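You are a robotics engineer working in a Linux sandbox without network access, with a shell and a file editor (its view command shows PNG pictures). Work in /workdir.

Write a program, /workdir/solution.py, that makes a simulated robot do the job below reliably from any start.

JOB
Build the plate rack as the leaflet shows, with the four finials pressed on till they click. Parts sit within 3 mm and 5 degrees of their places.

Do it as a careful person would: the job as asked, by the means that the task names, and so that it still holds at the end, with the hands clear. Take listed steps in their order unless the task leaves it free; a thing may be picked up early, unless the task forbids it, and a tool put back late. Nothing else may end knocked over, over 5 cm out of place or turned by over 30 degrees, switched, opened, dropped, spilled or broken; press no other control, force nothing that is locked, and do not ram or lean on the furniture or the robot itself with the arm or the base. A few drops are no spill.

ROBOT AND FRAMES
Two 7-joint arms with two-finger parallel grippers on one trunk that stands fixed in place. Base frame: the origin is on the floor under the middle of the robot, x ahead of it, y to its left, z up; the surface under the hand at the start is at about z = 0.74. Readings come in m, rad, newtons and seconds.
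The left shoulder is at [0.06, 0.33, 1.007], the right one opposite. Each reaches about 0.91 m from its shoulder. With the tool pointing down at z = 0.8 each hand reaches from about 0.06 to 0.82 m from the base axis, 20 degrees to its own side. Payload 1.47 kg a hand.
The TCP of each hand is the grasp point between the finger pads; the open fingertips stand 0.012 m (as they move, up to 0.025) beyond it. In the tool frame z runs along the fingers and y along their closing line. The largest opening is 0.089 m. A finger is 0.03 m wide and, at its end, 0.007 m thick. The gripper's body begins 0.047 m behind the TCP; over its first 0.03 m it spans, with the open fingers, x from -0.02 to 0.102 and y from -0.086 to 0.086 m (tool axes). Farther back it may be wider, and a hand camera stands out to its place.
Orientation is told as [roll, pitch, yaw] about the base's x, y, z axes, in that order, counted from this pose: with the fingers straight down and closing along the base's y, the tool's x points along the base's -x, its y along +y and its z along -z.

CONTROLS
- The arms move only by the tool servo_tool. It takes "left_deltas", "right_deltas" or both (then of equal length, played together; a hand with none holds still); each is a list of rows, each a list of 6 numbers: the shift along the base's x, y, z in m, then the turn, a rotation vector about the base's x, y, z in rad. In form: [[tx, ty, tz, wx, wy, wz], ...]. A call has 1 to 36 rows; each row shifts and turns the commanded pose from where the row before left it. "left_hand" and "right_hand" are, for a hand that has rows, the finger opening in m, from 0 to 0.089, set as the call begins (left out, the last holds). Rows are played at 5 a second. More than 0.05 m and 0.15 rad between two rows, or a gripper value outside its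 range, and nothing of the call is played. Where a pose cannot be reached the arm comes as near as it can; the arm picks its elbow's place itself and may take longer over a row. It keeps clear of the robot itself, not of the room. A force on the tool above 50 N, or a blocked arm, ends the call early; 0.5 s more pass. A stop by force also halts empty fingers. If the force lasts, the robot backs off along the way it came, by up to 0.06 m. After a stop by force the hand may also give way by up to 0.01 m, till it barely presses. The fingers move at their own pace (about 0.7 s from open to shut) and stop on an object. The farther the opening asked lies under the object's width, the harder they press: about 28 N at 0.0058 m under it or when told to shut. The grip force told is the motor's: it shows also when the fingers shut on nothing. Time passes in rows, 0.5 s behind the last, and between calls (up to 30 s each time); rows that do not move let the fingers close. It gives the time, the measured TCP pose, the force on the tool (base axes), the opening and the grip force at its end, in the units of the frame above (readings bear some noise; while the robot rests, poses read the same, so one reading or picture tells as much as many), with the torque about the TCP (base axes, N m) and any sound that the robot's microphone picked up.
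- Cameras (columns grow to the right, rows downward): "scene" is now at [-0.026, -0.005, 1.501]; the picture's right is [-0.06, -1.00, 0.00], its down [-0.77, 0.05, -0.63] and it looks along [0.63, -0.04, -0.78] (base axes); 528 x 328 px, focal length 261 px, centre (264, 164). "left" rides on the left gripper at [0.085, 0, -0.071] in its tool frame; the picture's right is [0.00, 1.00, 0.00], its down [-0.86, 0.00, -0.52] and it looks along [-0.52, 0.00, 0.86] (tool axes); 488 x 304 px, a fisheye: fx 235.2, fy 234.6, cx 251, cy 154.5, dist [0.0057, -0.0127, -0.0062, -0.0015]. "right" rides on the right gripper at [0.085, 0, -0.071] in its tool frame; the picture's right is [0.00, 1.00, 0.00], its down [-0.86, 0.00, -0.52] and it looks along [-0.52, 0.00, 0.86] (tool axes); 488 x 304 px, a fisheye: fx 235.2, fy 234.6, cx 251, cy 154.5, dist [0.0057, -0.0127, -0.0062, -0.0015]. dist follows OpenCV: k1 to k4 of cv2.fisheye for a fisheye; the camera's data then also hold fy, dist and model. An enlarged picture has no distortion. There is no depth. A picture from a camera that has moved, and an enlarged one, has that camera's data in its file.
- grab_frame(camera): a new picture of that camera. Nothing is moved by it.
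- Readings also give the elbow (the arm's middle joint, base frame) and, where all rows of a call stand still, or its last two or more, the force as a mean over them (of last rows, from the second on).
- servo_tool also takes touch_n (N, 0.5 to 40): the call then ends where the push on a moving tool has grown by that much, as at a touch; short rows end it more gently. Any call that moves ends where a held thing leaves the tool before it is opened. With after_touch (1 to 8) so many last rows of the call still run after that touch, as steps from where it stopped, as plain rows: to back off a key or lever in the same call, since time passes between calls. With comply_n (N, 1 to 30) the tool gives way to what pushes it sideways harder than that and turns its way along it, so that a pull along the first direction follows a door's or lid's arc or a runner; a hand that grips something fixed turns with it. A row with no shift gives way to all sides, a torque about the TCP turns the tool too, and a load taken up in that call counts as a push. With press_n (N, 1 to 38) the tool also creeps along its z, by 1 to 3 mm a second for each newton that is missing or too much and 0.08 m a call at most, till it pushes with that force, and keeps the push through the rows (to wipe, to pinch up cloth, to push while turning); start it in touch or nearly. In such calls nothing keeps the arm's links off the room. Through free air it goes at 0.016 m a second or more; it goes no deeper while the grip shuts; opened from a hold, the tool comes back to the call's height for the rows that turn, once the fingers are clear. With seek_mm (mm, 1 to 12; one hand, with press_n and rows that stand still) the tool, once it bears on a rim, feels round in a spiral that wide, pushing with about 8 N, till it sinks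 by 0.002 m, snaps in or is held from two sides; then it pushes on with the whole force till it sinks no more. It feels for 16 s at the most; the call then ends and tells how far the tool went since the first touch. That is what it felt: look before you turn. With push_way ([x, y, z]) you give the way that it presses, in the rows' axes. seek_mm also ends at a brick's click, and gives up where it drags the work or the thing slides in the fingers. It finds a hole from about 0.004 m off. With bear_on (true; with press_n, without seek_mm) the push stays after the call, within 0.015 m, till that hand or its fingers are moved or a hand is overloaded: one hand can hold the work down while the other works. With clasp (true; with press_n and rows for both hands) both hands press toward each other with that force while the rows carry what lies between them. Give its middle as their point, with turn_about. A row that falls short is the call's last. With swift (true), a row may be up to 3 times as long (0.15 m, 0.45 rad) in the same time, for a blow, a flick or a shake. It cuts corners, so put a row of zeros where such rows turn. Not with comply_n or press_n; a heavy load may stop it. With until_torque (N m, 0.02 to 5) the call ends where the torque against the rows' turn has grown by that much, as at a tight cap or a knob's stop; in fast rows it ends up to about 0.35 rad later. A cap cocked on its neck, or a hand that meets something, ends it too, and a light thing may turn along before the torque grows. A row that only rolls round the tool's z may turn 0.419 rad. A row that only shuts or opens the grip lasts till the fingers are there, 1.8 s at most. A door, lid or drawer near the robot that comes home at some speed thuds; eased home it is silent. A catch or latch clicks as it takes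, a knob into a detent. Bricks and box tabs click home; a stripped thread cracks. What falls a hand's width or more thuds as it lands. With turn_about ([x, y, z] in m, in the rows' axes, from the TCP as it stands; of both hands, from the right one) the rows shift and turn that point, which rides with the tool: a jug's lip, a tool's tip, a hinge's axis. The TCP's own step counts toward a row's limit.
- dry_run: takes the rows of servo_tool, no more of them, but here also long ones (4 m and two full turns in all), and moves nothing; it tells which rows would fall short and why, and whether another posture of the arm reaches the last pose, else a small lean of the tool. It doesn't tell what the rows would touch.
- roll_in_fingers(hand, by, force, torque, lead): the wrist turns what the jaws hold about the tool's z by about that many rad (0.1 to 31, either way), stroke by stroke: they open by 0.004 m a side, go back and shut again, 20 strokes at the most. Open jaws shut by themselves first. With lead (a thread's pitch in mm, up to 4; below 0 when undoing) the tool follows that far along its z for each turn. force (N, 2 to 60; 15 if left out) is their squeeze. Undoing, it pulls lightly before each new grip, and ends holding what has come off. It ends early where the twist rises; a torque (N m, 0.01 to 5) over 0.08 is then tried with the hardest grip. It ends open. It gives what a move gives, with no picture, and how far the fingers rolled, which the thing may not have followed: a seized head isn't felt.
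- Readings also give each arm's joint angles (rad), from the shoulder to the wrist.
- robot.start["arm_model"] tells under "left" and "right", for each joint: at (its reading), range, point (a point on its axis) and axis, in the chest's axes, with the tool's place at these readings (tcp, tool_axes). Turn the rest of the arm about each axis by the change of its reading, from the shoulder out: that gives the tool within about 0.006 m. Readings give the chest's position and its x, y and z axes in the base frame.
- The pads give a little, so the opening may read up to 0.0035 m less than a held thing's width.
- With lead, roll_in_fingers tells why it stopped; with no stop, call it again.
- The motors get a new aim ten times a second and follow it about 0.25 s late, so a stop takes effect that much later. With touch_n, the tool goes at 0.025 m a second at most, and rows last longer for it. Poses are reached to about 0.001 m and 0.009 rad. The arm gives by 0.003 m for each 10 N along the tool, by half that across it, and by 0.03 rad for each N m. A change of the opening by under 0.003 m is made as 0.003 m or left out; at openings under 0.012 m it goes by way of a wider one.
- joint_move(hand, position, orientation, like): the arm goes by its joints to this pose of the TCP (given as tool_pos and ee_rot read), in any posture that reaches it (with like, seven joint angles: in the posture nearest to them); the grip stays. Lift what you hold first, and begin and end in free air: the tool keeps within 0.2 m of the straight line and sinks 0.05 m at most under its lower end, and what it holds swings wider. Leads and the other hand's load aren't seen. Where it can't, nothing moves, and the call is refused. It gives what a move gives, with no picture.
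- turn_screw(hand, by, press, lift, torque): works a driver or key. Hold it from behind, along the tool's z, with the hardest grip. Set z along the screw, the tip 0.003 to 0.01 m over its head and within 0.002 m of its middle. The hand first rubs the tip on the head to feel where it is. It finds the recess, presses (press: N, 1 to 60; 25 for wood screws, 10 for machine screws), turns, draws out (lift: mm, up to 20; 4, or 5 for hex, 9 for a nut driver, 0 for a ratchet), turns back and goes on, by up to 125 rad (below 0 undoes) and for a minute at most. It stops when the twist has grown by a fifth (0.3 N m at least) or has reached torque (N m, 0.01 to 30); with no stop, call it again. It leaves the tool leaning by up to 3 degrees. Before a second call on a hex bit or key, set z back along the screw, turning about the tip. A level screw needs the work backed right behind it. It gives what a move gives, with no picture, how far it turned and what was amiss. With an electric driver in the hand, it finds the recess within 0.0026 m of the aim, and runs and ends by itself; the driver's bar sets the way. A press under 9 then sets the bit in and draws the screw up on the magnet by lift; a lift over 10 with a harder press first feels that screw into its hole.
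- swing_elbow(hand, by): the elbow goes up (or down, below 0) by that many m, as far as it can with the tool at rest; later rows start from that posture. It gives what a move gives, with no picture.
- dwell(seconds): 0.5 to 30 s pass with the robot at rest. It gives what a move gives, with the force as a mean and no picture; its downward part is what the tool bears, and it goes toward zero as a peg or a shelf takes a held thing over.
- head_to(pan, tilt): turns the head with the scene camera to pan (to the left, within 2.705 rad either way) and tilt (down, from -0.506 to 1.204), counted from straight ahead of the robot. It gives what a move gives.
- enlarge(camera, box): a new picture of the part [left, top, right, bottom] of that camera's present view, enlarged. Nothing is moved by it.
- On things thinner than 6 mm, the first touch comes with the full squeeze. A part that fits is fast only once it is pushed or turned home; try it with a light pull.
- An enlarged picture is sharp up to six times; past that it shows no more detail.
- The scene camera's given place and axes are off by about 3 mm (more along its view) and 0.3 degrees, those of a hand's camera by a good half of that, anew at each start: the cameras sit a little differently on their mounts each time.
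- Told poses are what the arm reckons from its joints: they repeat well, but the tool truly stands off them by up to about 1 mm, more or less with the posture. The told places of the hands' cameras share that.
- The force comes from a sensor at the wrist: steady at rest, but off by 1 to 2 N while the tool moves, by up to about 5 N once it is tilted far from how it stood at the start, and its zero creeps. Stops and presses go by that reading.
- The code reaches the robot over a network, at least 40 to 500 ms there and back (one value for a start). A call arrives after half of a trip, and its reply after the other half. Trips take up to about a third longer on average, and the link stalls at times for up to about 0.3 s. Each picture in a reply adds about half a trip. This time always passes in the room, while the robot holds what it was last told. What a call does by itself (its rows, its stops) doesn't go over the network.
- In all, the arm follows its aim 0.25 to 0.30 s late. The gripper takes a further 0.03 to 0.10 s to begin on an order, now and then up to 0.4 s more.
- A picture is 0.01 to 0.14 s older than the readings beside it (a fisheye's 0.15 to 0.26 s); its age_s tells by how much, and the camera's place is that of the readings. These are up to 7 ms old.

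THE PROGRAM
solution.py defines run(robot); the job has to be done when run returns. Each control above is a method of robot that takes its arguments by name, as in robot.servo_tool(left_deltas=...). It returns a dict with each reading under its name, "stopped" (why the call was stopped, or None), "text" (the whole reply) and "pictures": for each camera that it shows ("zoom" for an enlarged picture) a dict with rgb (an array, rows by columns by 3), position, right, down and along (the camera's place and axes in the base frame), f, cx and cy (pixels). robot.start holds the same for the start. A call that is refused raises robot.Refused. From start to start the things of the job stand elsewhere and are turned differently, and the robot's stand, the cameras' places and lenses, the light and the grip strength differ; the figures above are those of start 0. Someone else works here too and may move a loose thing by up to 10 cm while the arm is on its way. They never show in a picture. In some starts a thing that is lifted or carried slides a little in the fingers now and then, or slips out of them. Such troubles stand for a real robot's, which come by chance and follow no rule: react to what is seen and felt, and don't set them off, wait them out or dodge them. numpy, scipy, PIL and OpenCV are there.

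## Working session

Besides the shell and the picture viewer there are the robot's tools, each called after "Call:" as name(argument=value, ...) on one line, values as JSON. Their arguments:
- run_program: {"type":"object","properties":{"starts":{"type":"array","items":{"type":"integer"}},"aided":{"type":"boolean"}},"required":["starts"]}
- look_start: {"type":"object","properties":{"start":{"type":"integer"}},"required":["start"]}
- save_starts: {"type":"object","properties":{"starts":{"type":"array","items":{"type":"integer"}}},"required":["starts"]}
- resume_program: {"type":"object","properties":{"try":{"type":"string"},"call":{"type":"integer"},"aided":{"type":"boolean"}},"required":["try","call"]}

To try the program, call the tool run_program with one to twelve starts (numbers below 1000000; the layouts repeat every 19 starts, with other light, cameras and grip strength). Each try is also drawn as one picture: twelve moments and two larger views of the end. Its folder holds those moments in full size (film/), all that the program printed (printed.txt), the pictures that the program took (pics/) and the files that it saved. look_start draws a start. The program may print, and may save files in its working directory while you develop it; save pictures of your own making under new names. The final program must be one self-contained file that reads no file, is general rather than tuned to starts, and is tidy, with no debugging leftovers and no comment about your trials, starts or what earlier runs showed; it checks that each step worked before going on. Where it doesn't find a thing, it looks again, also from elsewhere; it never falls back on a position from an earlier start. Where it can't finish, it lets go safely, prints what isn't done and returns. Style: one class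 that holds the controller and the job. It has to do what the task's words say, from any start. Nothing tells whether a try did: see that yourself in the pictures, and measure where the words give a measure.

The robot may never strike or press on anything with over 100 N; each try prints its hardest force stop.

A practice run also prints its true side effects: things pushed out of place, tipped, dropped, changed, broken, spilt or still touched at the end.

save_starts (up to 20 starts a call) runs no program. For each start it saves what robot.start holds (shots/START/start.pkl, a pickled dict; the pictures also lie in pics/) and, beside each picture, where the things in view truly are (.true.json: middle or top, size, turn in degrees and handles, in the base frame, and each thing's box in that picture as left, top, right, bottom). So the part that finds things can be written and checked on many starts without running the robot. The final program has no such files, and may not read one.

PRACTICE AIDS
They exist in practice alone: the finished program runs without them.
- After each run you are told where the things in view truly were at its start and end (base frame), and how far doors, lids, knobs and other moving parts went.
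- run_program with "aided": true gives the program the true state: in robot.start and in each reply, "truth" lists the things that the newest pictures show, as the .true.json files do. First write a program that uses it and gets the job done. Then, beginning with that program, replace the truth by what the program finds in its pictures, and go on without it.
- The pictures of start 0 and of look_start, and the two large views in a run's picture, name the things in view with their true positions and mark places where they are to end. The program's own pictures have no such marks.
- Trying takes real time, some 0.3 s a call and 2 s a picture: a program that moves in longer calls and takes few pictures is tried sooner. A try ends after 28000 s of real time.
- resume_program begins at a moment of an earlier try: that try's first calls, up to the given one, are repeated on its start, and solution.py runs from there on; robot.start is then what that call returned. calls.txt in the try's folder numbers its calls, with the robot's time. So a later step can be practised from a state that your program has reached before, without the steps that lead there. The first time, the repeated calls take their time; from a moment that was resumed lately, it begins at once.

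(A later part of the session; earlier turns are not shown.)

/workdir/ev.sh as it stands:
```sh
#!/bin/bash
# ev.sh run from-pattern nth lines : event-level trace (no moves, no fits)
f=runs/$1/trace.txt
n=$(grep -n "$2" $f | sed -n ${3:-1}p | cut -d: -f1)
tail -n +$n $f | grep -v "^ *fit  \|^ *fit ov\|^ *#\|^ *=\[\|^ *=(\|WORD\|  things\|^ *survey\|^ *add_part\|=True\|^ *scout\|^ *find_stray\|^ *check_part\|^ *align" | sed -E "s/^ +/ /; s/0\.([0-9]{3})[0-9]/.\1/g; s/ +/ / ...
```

```bash
cd /workdir && ./ev.sh 022_start64 "INJECT rail" 1 400 120 | awk '/^ T /{n++; if(n>4) next} !/^ T /{n=0} {print}' | head -60
```

```text
 INJECT rail@[.606 -.017 .907 y43.1 l0.2]
 T rail [0.519 0.058 0.768] y69 t166 [0.741, 0.795]
PRINT Trouble: INJ rail.
recover
 hunt rail
 =rail@[.515 .057 .776 h66.7 t6.9]
 =rail@[.519 .057 .761 y-111.7 l15.0]
 settle rail@[.519 .057 .761 y-111.7 l15.0]
 shift_aside rail@[.519 .057 .760 y-111.7 l15.0]
 pick rail@[.519 .057 .760 y-111.7 l15.0] [.332 .210 .740 y90.0 l0.0] plan(right c=0.44 o=0.034 w=0.028 )
 T rail [0.517 0.058 0.769] y68 t171 [0.74, 0.799]
 T rail [0.517 0.058 0.804] y68 t171 [0.776, 0.832]
 set_down [.332 .210 .740 y90.0 l0.0]
PRINT Trouble: there is no free way for the right hand.
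recover
 T rail [0.517 0.059 0.999] y68 t172 [0.971, 1.027]
 T rail [ 0.304 -0.589 1.028] y-28 t176 [1.01, 1.045]
 put_away
 set_down [.390 -.570 .740 y0.0 l0.0]
 T rail [ 0.392 -0.57 0.772] y0 t176 [0.754, 0.79]
 T rail [ 0.392 -0.57 0.769] y0 t179 [0.761, 0.777]
 T rail [ 0.392 -0.57 0.748] y0 t179 [0.74, 0.756]
 pick rail@[.390 -.569 .741 y0.2 l0.6] [.550 .060 .847 y93.9 l0.0] plan(right c=0.18 o=0.048 w=0.028 )
 T rail [ 0.393 -0.569 0.783] y0 t180 [0.775, 0.792]
 insert (.000,.050,.107)
 T rail [ 0.425 -0.454 0.918] y16 t180 [0.91, 0.926]
 INJECT rail@[.423 -.454 .911 y16.7 l0.2]
 T rail [ 0.422 -0.427 0.748] y14 t180 [0.74, 0.756]
 SOUND heard: thud
PRINT Trouble: INJ rail.
recover
 hunt rail
 =rail@[.419 -.426 .742 y13.6 l0.1]
 =rail@[.419 -.426 .741 y13.7 l0.0]
 settle rail@[.419 -.426 .741 y13.7 l0.0]
 pick rail@[.419 -.426 .740 y13.7 l0.0] [.550 .059 .847 y93.9 l0.0] plan(right c=0.31 o=0.048 w=0.028 )
 T rail [ 0.422 -0.426 0.783] y14 t180 [0.775, 0.791]
 insert (.000,.050,.107)
 T rail [ 0.421 -0.273 0.755] y96 t26 [0.741, 0.769]
 SOUND heard: thud
PRINT Trouble: a rail slipped out of the fingers.
recover
 T rail [ 0.412 -0.274 0.748] y94 t0 [0.74, 0.756]
 hunt rail
 =rail@[.410 -.274 .756 h-86.0 t-0.1]
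 =rail@[.410 -.274 .756 h94.1 t0.1]
 settle rail@[.410 -.274 .756 h94.1 t0.1]
 pick rail@[.410 -.274 .740 y94.1 l0.7] [.550 .059 .847 y93.9 l0.0] plan(right c=0.53 o=0.048 w=0.028 )
 T rail [ 0.412 -0.274 0.784] y94 t0 [0.775, 0.792]
 insert (.000,.050,.107)
 T rail [0.551 0.06 0.901] y-86 t0 [0.892, 0.909]
 T rail [0.551 0.062 0.897] y-86 t1 [0.889, 0.906]
 T rail [0.551 0.062 0.855] y-86 t0 [0.847, 0.864]
 check_seat rail@[.550 .061 .847 y94.0 l0.0]
 pick dowel@[.507 .330 .746 y-90.0 l0.0] [.654 -.006 .748 y94.0 l0.0] plan(left c=0.05 o=0.033 w=0.013 )
 T dowel [0.507 0.331 0.839] y-90 t0 [0.781, 0.897]
 insert (-.075,-.050,.008)
 T dowel [ 0.725 -0.006 0.934] y-119 t0 [0.876, 0.991]
 T dowel [ 0.656 -0.005 0.933] y-119 t0 [0.875, 0.99]
 T dowel [ 0.656 -0.005 0.928] y-119 t0 [0.871, 0.986]
```

```bash
cd /workdir && n=$(grep -n "does not go down" runs/022_start59/trace.txt | head -1 | cut -d: -f1); tail -n +$n runs/022_start59/trace.txt | grep -v "^ *#\|=(\|things\|WORD\|survey\|add_part\|fit  \|scout\|recover\|base q" | sed -E "s/^ +/ /; s/0\.([0-9]{4})/.\1/g; s/ +/ /g; s/TRUTH/T/" | cut -c1-100 | head -32;  ./ev.sh 022_start64 "does not go down" 1 400 120 | awk '/^ T /{n++; if(n>6) next} !/^ T /{n=0} {print}' | head -40
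```

```text
PRINT Trouble: the dowel does not go down.
 finish dowel@[.6666 -.0506 .7617 y83.0 l0.0] t=1071
 fit ov113 dowel q0.62 n109 d[ 0.1 -0.1 -0.7 -2. -1.3 0. ]
 straighten dowel@[.6655 -.0503 .7610 y83.1 l0.1] t=1092
 tamp dowel@[.6655 -.0503 .7610 y83.1 l0.1] t=1119
 T rail [ 0.667 -0.026 0.855] y83 t1 [0.847, 0.863]
 T dowel [ 0.659 -0.101 0.806] y-119 t2 [0.748, 0.863]
PRINT Trouble: the dowel does not go down.
 finish dowel@[.6669 -.0507 .7618 y82.9 l0.0] t=1172
 fit ov115 dowel q0.64 n110 d[ 0.1 -0. -0.7 -2.5 -1.3 -0. ]
 straighten dowel@[.6642 -.0496 .7611 y83.0 l0.2] t=1193
 tamp dowel@[.6642 -.0496 .7611 y83.0 l0.2] t=1222
 T dowel [ 0.667 -0.051 0.816] y-120 t1 [0.758, 0.874]
 T dowel [ 0.666 -0.051 0.812] y-120 t1 [0.754, 0.87]
 T dowel [ 0.666 -0.051 0.807] y-120 t1 [0.749, 0.865]
 shift_aside dowel@[.5906 -.0714 .7697 y149.4 l89.9] t=1244
 =False
 shift_aside dowel@[.6359 -.1406 .7703 y-127.3 l86.1] t=1244
 =False
 pick dowel@[.5552 .1822 .7467 y-90.0 l0.0] [.6702 -.0001 .7487 y83.0 l0.0] plan(left c=0.00 o=0.033
 check_part left dowel@[.5552 .1822 .7467 y-90.0 l0.0] t=1277
 fit ov116 dowel q0.78 n108 d[ 0.1 -0.1 -0.1 -6.8 3.2 -0. ]
 T dowel [0.555 0.181 0.839] y-90 t0 [0.781, 0.896]
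 insert (.0250,-.0500,.0080) t=1284
 align t=1284
 T dowel [0.74 0. 0.934] y-102 t1 [0.876, 0.992]
 T dowel [ 0.672 -0.001 0.934] y-102 t1 [0.876, 0.991]
 T dowel [0.671 0. 0.929] y-102 t1 [0.871, 0.986]
 =[.6693 .0003 .8796 h-28.2 t20.1]
 T dowel [ 0.671 -0.001 0.917] y-102 t1 [0.859, 0.975]
 T dowel [0.671 0. 0.914] y-102 t1 [0.856, 0.972]
 T dowel [0.671 0. 0.909] y-103 t1 [0.851, 0.967]
PRINT Trouble: the dowel does not go down.
recover
 finish dowel@[.655 -.007 .761 y93.8 l0.0]
 straighten dowel@[.655 -.008 .762 y93.9 l0.2]
 tamp dowel@[.655 -.008 .762 y93.9 l0.2]
PRINT Trouble: the dowel does not go down.
recover
 finish dowel@[.656 -.007 .761 y93.8 l0.0]
 straighten dowel@[.655 -.008 .761 y93.9 l0.2]
 tamp dowel@[.655 -.008 .761 y93.9 l0.2]
 T dowel [ 0.659 -0.006 0.819] y-120 t2 [0.761, 0.877]
 T rail [0.653 0.069 0.855] y94 t1 [0.847, 0.863]
PRINT Trouble: the dowel does not go down.
recover
 finish dowel@[.656 -.007 .761 y93.9 l0.0]
 straighten dowel@[.655 -.007 .760 y94.0 l0.2]
 tamp dowel@[.655 -.007 .760 y94.0 l0.2]
 T dowel [ 0.657 -0.008 0.818] y-120 t2 [0.76, 0.876]
 T dowel [ 0.656 -0.007 0.814] y-119 t1 [0.756, 0.872]
 T dowel [ 0.656 -0.007 0.809] y-120 t1 [0.751, 0.867]
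 T dowel [ 0.656 -0.007 0.805] y-120 t1 [0.747, 0.862]
 pick dowel@[.507 .376 .746 y-90.0 l0.0] [.652 .042 .748 y94.0 l0.0] plan(left c=0.00 o=0.033 w=0.013 )
 T dowel [0.507 0.377 0.839] y-90 t1 [0.782, 0.897]
 insert (-.025,-.050,.008)
 T dowel [0.723 0.042 0.934] y-121 t1 [0.876, 0.991]
 T dowel [0.653 0.042 0.932] y-121 t1 [0.875, 0.99]
 T dowel [0.652 0.042 0.928] y-121 t1 [0.87, 0.986]
 T dowel [0.652 0.042 0.917] y-121 t0 [0.859, 0.975]
 T dowel [0.652 0.043 0.914] y-122 t1 [0.857, 0.972]
 T dowel [0.652 0.042 0.911] y-123 t1 [0.854, 0.969]
 tamp dowel@[.651 .042 .859 y93.9 l0.0] .022
 T dowel [0.652 0.043 0.904] y-123 t0 [0.846, 0.961]
 T dowel [0.652 0.043 0.897] y-123 t1 [0.839, 0.954]
 T dowel [0.652 0.043 0.886] y-123 t1 [0.828, 0.943]
 T dowel [0.652 0.042 0.874] y-123 t1 [0.816, 0.931]
 T dowel [0.653 0.042 0.862] y-123 t1 [0.804, 0.919]
 T dowel [0.653 0.042 0.85 ] y-123 t1 [0.792, 0.907]
 tamp dowel@[.651 .042 .769 y93.9 l0.0]
 T dowel [0.653 0.042 0.827] y-123 t1 [0.769, 0.885]
 T dowel [0.653 0.042 0.823] y-123 t1 [0.765, 0.88]
```

```bash
cd /workdir; ls; wc -l src/*.py
```

```text
build.py
data
dcol.py
dd.py
depth.py
dpl.py
drop.py
dshow.py
dst.py
dst2.py
dstat.py
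dv.py
dv2.py
e1.py
e2.py
e3.py
e4.py
ed1.py
ed2.py
ed3.py
ed4.py
ed5.py
ed6.py
ed7.py
ed8.py
ev.sh
forces.py
hv.py
inject.py
kin.py
l1.txt
l2.txt
lib0.py
m.png
m0.png
m1.png
m2.png
mkres.py
mock.py
mock2.py
mont.py
o0.png
o9.png
pics
pre.sh
probe1.py
rep.py
runs
seg.sh
shots
show.py
sol_off.py
solution.py
src
src_bak_ctx5
src_bak_ctx6
src_bak_ctx7
start0
t1.py
t2.py
t3.py
t4.py
t5.py
t6.py
t7.py
tr.sh
vt.py
   481 src/a_head.py
   189 src/b_ctrl.py
   191 src/c_fit.py
   268 src/d_find.py
   205 src/d_stray.py
   286 src/e_plan.py
   586 src/f_job.py
    98 src/z_dev.py
  2304 total
```

```bash
cd /workdir; cat src/f_job.py | head -420
```

```text
    # ------------------------------------------------------------------ getting ready

    def vantage(self, hand, point, off, away=0.28):
        """A tool pose from which the hand's camera looks at a point, or None."""
        for tilt in np.arange(0.1, 1.2, 0.1):
            tool = pose((0, 0, 0), tool_axes(bearing(hand, pose(point)) + off, tilt))
            eye = tool @ self.eye[hand]
            tool[:3, 3] = point - away * eye[:3, 2] - eye[:3, 3]
            if self.can_reach(hand, tool) and self.clearance(hand, tool, 0.089) > 0.025:
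                return tool
        return None

    def calibrate(self):
        """Measures how the three cameras sit, from views of the base out of several directions."""
        base = self.base
        views = [self.look_at('scene', [base])]
        found = self.group([base], (0.004, 0.004, FIXED, FIXED, FIXED, 0.02))
        matches = self.fit(views, [found])
        for hand in ('right', 'left'):
            for offs in ((-1.0, -0.7, -0.4), (0.0,), (1.0, 0.7, 0.4)):
                tools = (self.vantage(hand, apply(base.pose, 0.022 * UP), off) for off in offs)
                tool = next((tool for tool in tools if tool is not None), None)
                if tool is None:
                    continue
                self.travel(hand, tool, grip=0.089)
                view = self.look_at(hand, [base])
                found = self.group([base], (0.005, 0.005, 0.003, 0.005, 0.005, 0.01))
                seen = self.fit([view], [found])
                if found.quality < 0.6 or length(base.pose[:3, 3] - found.start[:3, 3]) > 0.015:
                    base.pose = found.start
                    raise RuntimeError('the base is not where it was seen')
                self.learn_colours(view)
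                matches += seen
        base.pose = upright((*base.pose[:2, 3], TABLE), yaw_of(base.pose))
        found = self.group([base], (0.02, 0.02, 0.002, FIXED, FIXED, 0.05))
        mounts = dict(self.mount)
        for match in matches:
            match.group, match.trust = found, match.trust * (abs(match.miss) < 1.2) * 0.02
            match.view.pose = match.view.told @ twist(mounts[match.view.camera])
        for _ in range(4):
            self.adjust(matches, [found], mounts, MOUNT_DOUBT, np.inf)
        self.mount = mounts
        self.things = [base]
        self.table = base.pose[2, 3]

    def learn_colours(self, view):
        """Notes how the table and the base's wood look to a hand's camera."""
        tints = self.tints(view.rgb)
        spots = [(x, y, 0.022) for x in PITCHES for y in (-0.02, 0, 0.02)]
        wood = np.median(sample(tints, project(view, apply(self.base.pose, [spots]))[0])[0], 0)
        lit = tints[tints[..., 2] > wood[2] - 1.0]
        table = np.median(lit[lit[:, 0] < np.percentile(lit[:, 0], 15) + 0.03], 0)
        self.palette.setdefault(view.camera, [table, wood[0] - table[0]])

    def make_room(self):
        """Slides the base to where both hands reach it, after clearing its way."""
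        self.take_stock()
        self.site = self.choose_site()
        for part in self.all_of(*SLOTS, state='loose'):
            if self.in_the_way(part, part.pose, 0.018) or (
                    part.kind == 'finial' and not self.usable(part, part.pose)):
                self.shift_aside(part)
        shift = self.site[:3, 3] - self.base.pose[:3, 3]
        if length(shift) > 0.005:
            self.slide_base(shift)
        if length(self.site[:2, 3] - self.base.pose[:2, 3]) > 0.025:
            raise RuntimeError('the base did not slide to its site')
        self.site = self.base.pose

    def slide_base(self, shift):
        """Hooks the fingertips into the base's holes and tows it along the table."""
        stand, was = self.tow_pose(shift), self.base.pose
        if stand is None:
            raise RuntimeError('no hand gets at the base')
        hand, hooked = stand
        self.travel(hand, raised(hooked, 0.05), grip=TOW_OPENING)
        views = [self.look_at(camera, [self.base], 0.02) for camera in (hand, 'scene')]
        if not self.refit(views, self.rack_group(0.004)):
            raise RuntimeError('the base is not where it was seen')
        hooked = self.base.pose @ inverse(was) @ hooked
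        self.glide(hand, raised(hooked, 0.02), pace=0.012)
        if self.feel(hand, (raised(hooked, -0.004), 0.002), force=3.0) > 0.0075:
            raise RuntimeError('the fingers missed the holes of the base')
        self.move(hand, (raised(self.aim[hand], -0.001), 0.002))
        start = self.aim[hand]
        goal = pose(shift * (1 + 0.003 / length(shift))) @ start
        for _ in range(3):
            if self.feel(hand, (goal, 0.005), force=14.0) < 0.008:
                break
        moved = (self.tool(hand)[:3, 3] - start[:3, 3]) * (1, 1, 0)
        self.shift_group(self.rack_group(), np.r_[self.base.pose[:3, :3].T @ moved, 0, 0, 0])
        self.ease(hand)
        self.move(hand, (raised(self.aim[hand], 0.012), 0.004))
        self.glide(hand, self.drawn_in(hand, raised(self.aim[hand], 0.05)), pace=0.012)
        views = [self.look_at(camera, [self.base], 0.02) for camera in (hand, 'scene')]
        if not self.refit(views, self.rack_group(0.006)):
            raise RuntimeError('the base did not follow the fingers')

    # ------------------------------------------------------------------ handling parts

    def pick(self, part, goal, plan, aside=False):
        """Checks a part from close by, takes it and lifts it."""
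        for _ in range(3):
            hand, planned = plan.hand, self.levelled(part) @ plan.take
            self.travel(hand, raised(planned, 0.05), grip=plan.opening)
            self.check_part(hand, part)
            take = self.levelled(part) @ plan.take
            if apart(planned, take) < 0.006 and self.clearance(hand, take, plan.opening, [part]) > 0:
                break
            plan = self.plan(part, goal, aside)
            if plan is None:
                raise RuntimeError(f'a {part.kind} cannot be taken where it lies')
        else:
            raise RuntimeError(f'a {part.kind} does not hold still')
        self.move(hand, (raised(take, 0.04), 0.01))
        if self.feel(hand, (raised(take, 0.006), 0.005), (take, 0.002), force=3.5) > 0.003:
            self.shunned.append((hand, take))
            raise RuntimeError(f'the fingers met something on their way to a {part.kind}')
        if self.now['stopped']:
            self.move(hand, (raised(self.aim[hand], 0.0015), 0.002))
        self.set_grip(hand, 0.0)
        if abs(self.opening(hand) - plan.width) > 0.005:
            self.set_grip(hand, plan.opening)
            self.forget(part)
            raise RuntimeError(f'the fingers did not close on a {part.kind}')
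        # Of the part's equivalent frames, the model keeps the one that is to meet the goal.
        part.pose, part.hand, part.width, part.slot = take @ plan.hold, hand, plan.width, None
        self.held, part.state, part.grip = part, 'held', self.centred(part, hand)
        self.glide(hand, raised(self.aim[hand], 0.035), pace=0.012)

    def check_part(self, hand, part):
        """Measures a loose part from above."""
        views = [self.look_at(hand, [part], 0.03)]
        if part.kind in BOARDS or off_kilter(part):
            views.append(self.look_at('scene', [part], 0.03))
        if self.refit(views, self.loose_group(part)) is False:
            self.forget(part)
            raise RuntimeError(f'a {part.kind} is not where it was seen')

    def centred(self, part, hand):
        """A part's pose in the tool's frame once the jaws have closed on it."""
        grip = inverse(self.tool(hand)) @ part.pose
        axis = grip[:3, 0 if part.kind in BOARDS else 2]
        square = Rotation.align_vectors([axis * (1, 0, 1)], [axis])[0].as_matrix()
        pads = pose(fingertip(part.width) * UP)
        grip = pads @ pose(rotation=square) @ inverse(pads) @ grip
        return pose((0, -solids(part.kind, grip)[0][0][1, 3], 0)) @ grip

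    def set_down(self, spot):
        """Leaves the held part on the table and takes the hand off it."""
        part, hand = self.held, self.held.hand
        self.travel(hand, raised(spot @ inverse(part.grip), 0.025))
        self.measure_hold(SURE_HOLD, SLID_HOLD)
        down = spot @ inverse(part.grip)
        self.travel(hand, raised(down, 0.02))
        self.feel(hand, (raised(down, 0.008), 0.005), (raised(down, -0.006), 0.002), force=2.5)
        self.let_go(hand, part.width + 0.01)
        part.pose = spot
        part.pose = self.levelled(part)
        back = self.aim[hand] @ pose(-0.025 * UP)
        self.glide(hand, back, self.drawn_in(hand, raised(back, 0.03)), pace=0.012)
        self.check_part(hand, part)

    def shift_aside(self, part, shun=None):
        """Moves a part to a free place from which it can be used. Returns if there was a way."""
        if self.any_take(part):
            for spot in self.free_spots(part, shun):
                plan = self.plan(part, spot, aside=True)
                if plan and self.usable(part, spot):
                    self.pick(part, spot, plan, aside=True)
                    self.set_down(spot)
                    return True
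        return False

    def put_away(self):
        """Leaves the held part on the nearest free place that its grip allows."""
        part = self.held
        grip = SimpleNamespace(pose=inverse(part.grip), width=part.width)
        for spot in self.free_spots(part):
            give = self.stance(part.hand, part, raised(spot, 0.005), grip, 0.03)
            if give:
                part.grip = inverse(give[1]) @ raised(spot, 0.005)
                return self.set_down(spot)
        raise RuntimeError(f'there is no free place for the {part.kind}')

    def dig_out(self, part):
        """Frees a part that no hand can take: moves a loose thing from beside it, or drags it out."""
        known = self.things
        others = [thing for thing in known if thing.state in ('loose', 'stored') and thing is not part]
        self.things = [thing for thing in known if not any(thing is other for other in others)]
        take = self.any_take(part)
        self.things = known

        def clear(points, margin):
            gaps = [min(distance(points, solid).min() for solid in solids(other.kind, other.pose))
                    for other in others]
            return any(gaps[k] < margin and self.shift_aside(others[k], centre_of(part))
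                       for k in np.argsort(gaps)[:4])

        if take and clear(np.concatenate([apply(raised(take[1], h), self.hand_skin(take[2])[0])
                                          for h in (0, 0.03)]), 0.01):
            return
        if not self.drag(part) and not clear(self.part_skin(part.kind, part.pose), 0.07):
            raise RuntimeError(f'no hand gets at a {part.kind}')

    def drag(self, part):
        """Draws a part into the open under the shut fingers. Returns if there was a way."""
        way = self.drag_way(part)
        if way:
            hand, tool, stroke = way
            self.travel(hand, raised(tool, 0.015), grip=0.0)
            self.feel(hand, (raised(tool, -0.008), 0.002), force=5.0)
            self.feel(hand, (pose(stroke) @ self.aim[hand], 0.005), force=12.0)
            part.pose = pose(stroke) @ part.pose
            self.forget(part)
            self.glide(hand, self.drawn_in(hand, raised(self.aim[hand], 0.06)), pace=0.012)
        return way is not None

    def place_of(self, part):
        return self.base.pose @ pose(part.slot)

    def seating(self):
        """The tool pose that has the held part in its place."""
        return self.place_of(self.held) @ inverse(self.held.grip)

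    def measure_hold(self, *doubts):
        """Fits the held part and the rack in the same pictures. Returns if both were found."""
        part, hand = self.held, self.held.hand
        if part.kind in BOARDS:
            close = self.look_at(hand, [part])
        else:
            close = self.look(hand, corners((part.pose, np.array([0.06, 0.06, 0.001]), True)))
        views = [close, self.look_at('scene', self.rack() + [part], 0.0)]
        pads = self.tool(hand) @ pose((fingertip(part.width) - 0.005) * UP)
        for slide, swing, doubt, need in doubts:
            poses = [(thing, thing.pose) for thing in self.things]
            rack = self.rack_group(doubt)
            hold = self.group([part], (slide, 0.0004, slide, 0.004, swing, 0.004), pads)
            self.fit(views, [rack, hold])
            if (rack.quality > 0.5 or rack.count < 40) and (hold.quality >= need or hold.count < 12):
                part.grip = inverse(self.tool(hand)) @ part.pose
                return True
            for thing, frame in poses:
                thing.pose = frame
        return False

    def showing_pose(self, over):
        """A tool pose near another, at which the held part's foot is seen against the bare table."""
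        part, hand = self.held, self.held.hand
        for away in (0.05, 0.07, 0.1, 0.14, 0.19):
            tools = [pose(away * turn(angle * UP)[:, 0]) @ over for angle in np.arange(12) * np.pi / 6]
            for tool in sorted(tools, key=lambda tool: apart(tool, self.aim[hand])):
                foot, eye = (tool @ part.grip)[:3, 3], (tool @ self.eye[hand])[:3, 3]
                sight = foot + np.linspace(0, 0.2, 20)[:, None] * unit(foot - eye)
                if (self.can_reach(hand, tool) and self.gap(sight, skip=[part]) > 0.015
                        and self.clearance(hand, tool, part.width, [part]) > 0.01):
                    return tool
        return over

    def align(self):
        """Holds the part just over its slot. Returns the tool pose that seats it."""
        part, hand = self.held, self.held.hand
        above = ENTRY[part.kind] + 0.009

        def over(extra):
            if not reachable(hand, raised(self.seating(), above)):
                raise RuntimeError(f'the hand cannot hold the {part.kind} over its place')
            return raised(self.seating(), above + extra)

        def measure(*doubts):
            if not self.measure_hold(*doubts):
                raise RuntimeError(f'the {part.kind} in the hand and the rack cannot be made out')

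        # A dowel's foot does not show against the rail, so its hold is measured beside the rack.
        for _ in range(4 * (part.kind == 'dowel')):
            self.travel(hand, self.showing_pose(over(0.005)))
            measure(SHOWN_HOLD, SLID_HOLD)
            if lean_of(part.pose) < 0.03:
                break
        self.travel(hand, over(0.005))
        for _ in range(5):
            measure(*(KNOWN_HOLDS if part.kind == 'dowel' else (SURE_HOLD, SLID_HOLD)))
            level = self.tool(hand)[2, 3] - self.seating()[2, 3]
            off = untwist(inverse(self.tool(hand)) @ raised(self.seating(), level))
            if length(off[:3]) > 0.008 or length(off[3:]) > 0.06:
                self.travel(hand, over(0.005))
                continue
            self.glide(hand, over(0.0), pace=0.01)
            if length(off[:3]) < 0.004 and length(off[3:]) < 0.03:
                way = self.place_of(part)[:3, 3] - part.pose[:3, 3]
                return pose(self.tool(hand)[:3, 3] + way, self.seating()[:3, :3])
        raise RuntimeError(f'the {part.kind} does not come to rest over its place')

    def insert(self, slot):
        """Lowers the held part into its slot, lets it go there and presses it home."""
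        part, hand = self.held, self.held.hand
        part.slot = slot
        for _ in range(4):
            seated = self.align()
            over = self.aim[hand]
            lifts = np.arange(0, ENTRY[part.kind], 0.0005)
            early = next((lift for lift in lifts
                          if self.clearance(hand, raised(seated, lift), part.width, [part]) > 0.0012), None)
            if early is None:
                raise RuntimeError(f'the fingers are in the way of the {part.kind}')
            if self.lower(seated, early):
                break
            self.glide(hand, over, pace=0.008)
        else:
            raise RuntimeError(f'the {part.kind} does not go into its place')
        self.let_go(hand, part.width + 0.009)
        part.pose, part.state = self.place_of(part), 'started'
        clear = raised(seated, max(ENTRY[part.kind] + 0.012, 0.04))
        self.move(hand, (raised(self.aim[hand], 0.008), 0.004), (clear, 0.015))
        if part.kind == 'dowel':
            part.pose = raised(part.pose, ENTRY['dowel'] - 0.004)
            self.tamp(part, 0.022)
        if part.kind == 'dowel' or (part.kind == 'finial' and not self.clicked):
            self.tamp(part)
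        self.check_seat(part)

    def height_of(self, part):
        """How far the highest end of a part stands over its place."""
        place = self.place_of(part)
        ends = [(x, 0, 0) for x in (PITCHES[0], PITCHES[-1])] if part.kind in BOARDS else [(0, 0, 0)]
        return abs(apply(part.pose, ends)[:, 2] - place[2, 3]).max()

    def check_seat(self, part):
        """Counts a part as built if the pictures show it in its place."""
        views = [self.look_at(camera, [part], 0.04) for camera in (self.working, 'scene')]
        self.refit(views, self.rack_group(0.001))
        doubt = FIXED if part.kind == 'dowel' else 0.003
        if self.refit(views, self.seat_group(part, doubt), 0.4) is False or self.height_of(part) > 0.003:
            raise RuntimeError(f'the {part.kind} does not sit in its place')
        part.pose, part.state = self.place_of(part), 'built'

    def finish(self, part):
        """Looks again at a part whose seating went wrong, and presses it home if it is in its slot."""
        views = self.scout(centre_of(part), 0.17 if part.kind in BOARDS else 0.1)
        self.refit(views, self.rack_group())
        doubt = 0.015 if part.kind == 'dowel' else 0.005
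        if not self.refit(views, self.seat_group(part, doubt), 0.6):
            return self.forget(part)
        if part.kind in BOARDS and self.height_of(part) > 0.003:
            part.state = 'loose'
            return None
        if part.kind == 'dowel' and 0.009 < self.height_of(part) < 0.018:
            self.straighten(part)
        if part.kind == 'dowel' and self.height_of(part) > 0.03:
            self.tamp(part, 0.022)
        if part.kind in TURNED:
            self.tamp(part)
        part.pose, part.state = self.place_of(part), 'built'
        return None

    def straighten(self, part):
        """Pinches a dowel's top from two sides, so that its foot swings over the base's hole."""
        for spin in (-2, 2):
            tools = ((hand, twins('dowel', part.pose, bearing(hand, part.pose))[spin] @ grip.pose)
                     for grip in grips('dowel') if grip.usual for hand in SIDE)
            for hand, tool in tools:
                if reachable(hand, raised(tool, 0.03)) and self.clearance(hand, tool, 0.02, [part]) > 0:
                    self.travel(hand, raised(tool, 0.03), grip=0.02)
                    self.feel(hand, (tool, 0.004), force=3.0)
                    self.set_grip(hand, 0.0)
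                    self.set_grip(hand, 0.02)
                    self.glide(hand, raised(tool, 0.03), pace=0.01)
                    break

    def lower(self, seated, early):
        """Feels the held part onto the rack and pushes it down. Returns if it has gone in."""
        part, hand = self.held, self.held.hand
        entry, free = ENTRY[part.kind], self.force(hand)

        def depth():
            return seated[2, 3] + entry - self.tool(hand)[2, 3]

        legs = [(raised(seated, entry + 0.005), 0.004), (raised(seated, entry - 0.005), 0.002)]
        if part.kind in ('post', 'rail', 'strip'):
            legs += [(raised(seated, early + 0.004), 0.005), (raised(seated, early - 0.003), 0.002)]
        self.feel(hand, *legs, force=4.0)
        self.clicked = False
        if part.kind == 'finial':
            self.push(hand, raised(seated, -0.002), 17, free)
            self.ease(hand)
            return depth() > 0.002
        # Only a part that a light push has got into the mouth of its hole may be pushed hard.
        if depth() < 0.004:
            self.push(hand, raised(seated, entry - 0.005), 5, free)
        entered = depth() > (0.0013 if part.kind in TURNED else 0.004)
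        if entered and part.kind == 'dowel':
            self.push(hand, raised(seated, entry - 0.013), 27, free)
            self.push(hand, raised(seated, early), 8, free, 0.024)
        elif entered and depth() < entry - early - 0.002:
            self.push(hand, raised(seated, early), 16, free)
        self.ease(hand)
        # A dowel that has entered is never drawn back, for it would lift the rail.
        return entered if part.kind == 'dowel' else depth() > entry - early - 0.003

    def push(self, hand, goal, force, free, stride=0.005):
        """Pushes straight down to a goal, till it clicks or needs more than that force."""
        sunk = 0.0
        for _ in range(36):
            tool, load = self.tool(hand), self.force(hand) - free
            left = tool[2, 3] - goal[2, 3]
            if left < 0.0008 or load[2] > force or self.clicked:
                return
            # The arm gives sideways under load; this keeps the fingertips on their line.
            wanted = pose(0.0003 * load * (1, 1, 0)) @ raised(goal, left)
            straight = wanted @ inverse(tool) @ self.aim[hand]
            step = min(left + 0.0005, max(2 * sunk, 0.003), stride)
            self.move(hand, (squared(raised(straight, -step)), max(0.002, step / 5)))
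            sunk = tool[2, 3] - self.tool(hand)[2, 3]

    def ease(self, hand):
        """Takes the push off the tool without moving it."""
        if length(self.tool(hand)[:3, 3] - self.aim[hand][:3, 3]) > 0.002:
            self.move(hand, (self.tool(hand), 0.004))
```

```bash
cd /workdir; sed -n 420,600p src/f_job.py
```

```text
    def tamp(self, part, leave=0.0):
        """Presses on a part's top with the shut fingers until it is that much over its place."""
        place = self.place_of(part)
        top = apply(place, (TURNED[part.kind][-1, 1] + leave) * UP)
        proud = max(part.pose[2, 3] - place[2, 3] - leave, 0.0)
        ways = sorted(itertools.product(SIDE, (0, 0.1, 0.2, 0.35, 0.5, 0.65), (0, -0.6, 0.6)),
                      key=lambda way: way[1] + 0.6 * (way[0] != self.working))
        for hand, tilt, off in ways:
            axes = tool_axes(bearing(hand, place) + off, tilt)
            edge = -0.0135 if tilt and part.kind == 'dowel' else 0.0
            down = pose(top - axes @ (edge, 0, fingertip(0)), axes)
            over = raised(down, proud + 0.006)
            if (self.can_reach(hand, over) and stretch(hand, over) < 0.62
                    and self.clearance(hand, raised(down, 0.004), 0.0, [part]) > 0.002):
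                break
        else:
            raise RuntimeError(f'no hand can press on the {part.kind}')
        self.travel(hand, over, grip=0.0)
        free, self.clicked = self.force(hand), False
        self.feel(hand, (down, 0.004), force=3.0)
        if leave:
            self.push(hand, down, 40, free, 0.012)
        else:
            self.push(hand, raised(down, -0.002), 40, free)
        short = self.tool(hand)[2, 3] - down[2, 3]
        self.ease(hand)
        self.move(hand, (raised(down, 0.012 + short), 0.006))
        part.pose = raised(place, leave + short)
        if short > 0.0025 and not (part.kind == 'finial' and self.clicked):
            raise RuntimeError(f'the {part.kind} does not go down')

    # ------------------------------------------------------------------ the job

    def open_slots(self, kind):
        filled = [part.slot for part in self.all_of(kind, state='built')]
        return [slot for slot in SLOTS[kind] if slot not in filled]

    def best_way(self, part):
        """The cheapest plan that takes a part, as it lies, to an open slot: (plan, slot) or None."""
        askew = abs(roll_of(part.pose)) > 0.2 if part.kind in BOARDS else off_kilter(part)
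        if askew and part.kind not in ('post', 'dowel'):
            return None
        slots = sorted(self.open_slots(part.kind), key=lambda slot: (slot[1], slot[0]))
        ways = ((self.plan(part, self.base.pose @ pose(slot)), slot) for slot in slots)
        ways = (way for way in ways if way[0])
        return min(ways, key=lambda way: way[0].cost, default=None) if part.kind == 'finial' else next(ways, None)

    def is_on_rack(self, part):
        points = self.part_skin(part.kind, part.pose) * (1, 1, 0) + self.table * UP
        return distance(points, solids('base', self.base.pose)[0]).min() < 0.002

    def add_part(self, kind):
        """Takes the handiest part of a kind to an open slot, or does what that needs first."""
        if self.held is not None:
            return self.insert(self.held.slot)
        self.take_stock()
        for part in self.all_of(*SLOTS, state='started'):
            return self.finish(part)
        if length(self.site[:2, 3] - self.base.pose[:2, 3]) > 0.025:
            return self.make_room()
        self.site = self.base.pose

        def rank(part):
            if kind in ('post', 'dowel'):
                return not self.is_on_rack(part), part.state == 'stored', part.pose[:2, 3] @ (1, 0.2)
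            way = self.best_way(part)
            return not self.is_on_rack(part), way[0].cost if way else np.inf

        parts = sorted((part for part in self.all_of(kind) if part.state != 'built'), key=rank)
        if not parts:
            self.lost.discard(kind)
            raise RuntimeError(f'a {kind} is nowhere to be seen')
        for part in parts:
            way = self.best_way(part)
            if way:
                self.pick(part, self.base.pose @ pose(way[1]), way[0])
                return self.insert(way[1])
            if self.shift_aside(part):
                return None
        return self.dig_out(parts[0])

    def withdraw(self):
        """Frees the working hand and takes it up, over anything that may stand about unseen."""
        hand = self.working
        if hand is None:
            return
        self.aim[hand] = self.tool(hand)
        if self.held is None and 0.003 < self.opening(hand) < 0.03:
            self.set_grip(hand, self.opening(hand) + 0.004)
        high = self.drawn_in(hand, raised(self.aim[hand], max(self.table + HEADROOM - self.aim[hand][2, 3], 0.03)))
        try:
            way = self.route(hand, high)
        except RuntimeError:
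            way = [high]
        self.move(hand, *[(step, 0.012) for step in way], rest=2)
        self.aim[hand] = self.tool(hand)

    def recover(self):
        """Looks at the table anew after a failed step. A held part gets one more try."""
        self.withdraw()
        self.survey()
        if self.held is not None and (self.held.slot is None or self.unrest):
            self.put_away()

    def persist(self, step, tries=6):
        """Does a step; if it fails, recovers and does it again, in ever more varied ways."""
        for attempt in range(tries):
            self.unrest = 0.4 * max(0, attempt - 1)
            try:
                if attempt:
                    self.recover()
                return step()
            except (RuntimeError, self.robot.Refused) as trouble:
                print(f'Trouble: {trouble}.')
        raise RuntimeError('the same step failed again and again')

    def get_ready(self):
        if self.base is None:
            self.survey()
        self.calibrate()

    def assemble(self):
        for kind, slots in SLOTS.items():
            for _ in range(2 * len(slots) + 16):
                if self.open_slots(kind):
                    self.persist(lambda: self.add_part(kind))
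            if self.open_slots(kind):
                raise RuntimeError(f'a {kind} cannot be brought to its place')
        self.use(None)

    def lay_down(self):
        """Lowers a held part straight down until it rests, and lets go of it."""
        if self.held is not None:
            hand, start = self.held.hand, self.aim[self.held.hand]
            fall = lowest(self.held.kind, self.held.pose) - self.table
            self.feel(hand, (raised(start, -fall - 0.005), 0.005), force=3.0)
            self.let_go(hand, self.held.width + 0.01)
            self.move(hand, (start, 0.012))

    def give_up(self, trouble):
        """Tells what is left to do, and ends with empty hands at the sides."""
        left = ', '.join(f'{kind} x {len(self.open_slots(kind))}' for kind in SLOTS if self.open_slots(kind))
        print(f'The rack is not finished: {trouble}. Still to be fitted: {left or "nothing"}.')
        self.unrest = 1.0
        for step in (self.recover, self.lay_down, lambda: self.use(None)):
            try:
                step()
            except (RuntimeError, self.robot.Refused) as more:
                print(f'Trouble: {more}.')

    def build(self):
        try:
            for hand in ('right', 'left'):
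                self.unfold(hand)
            self.call('head_to', pan=0.0, tilt=0.87)
            self.call('dwell', seconds=0.5)
            for step in (self.get_ready, self.survey, self.make_room):
                self.persist(step)
            self.assemble()
            print('The rack is built.')
        except (RuntimeError, self.robot.Refused) as trouble:
            self.give_up(trouble)


def run(robot):
    RackBuilder(robot).build()
```

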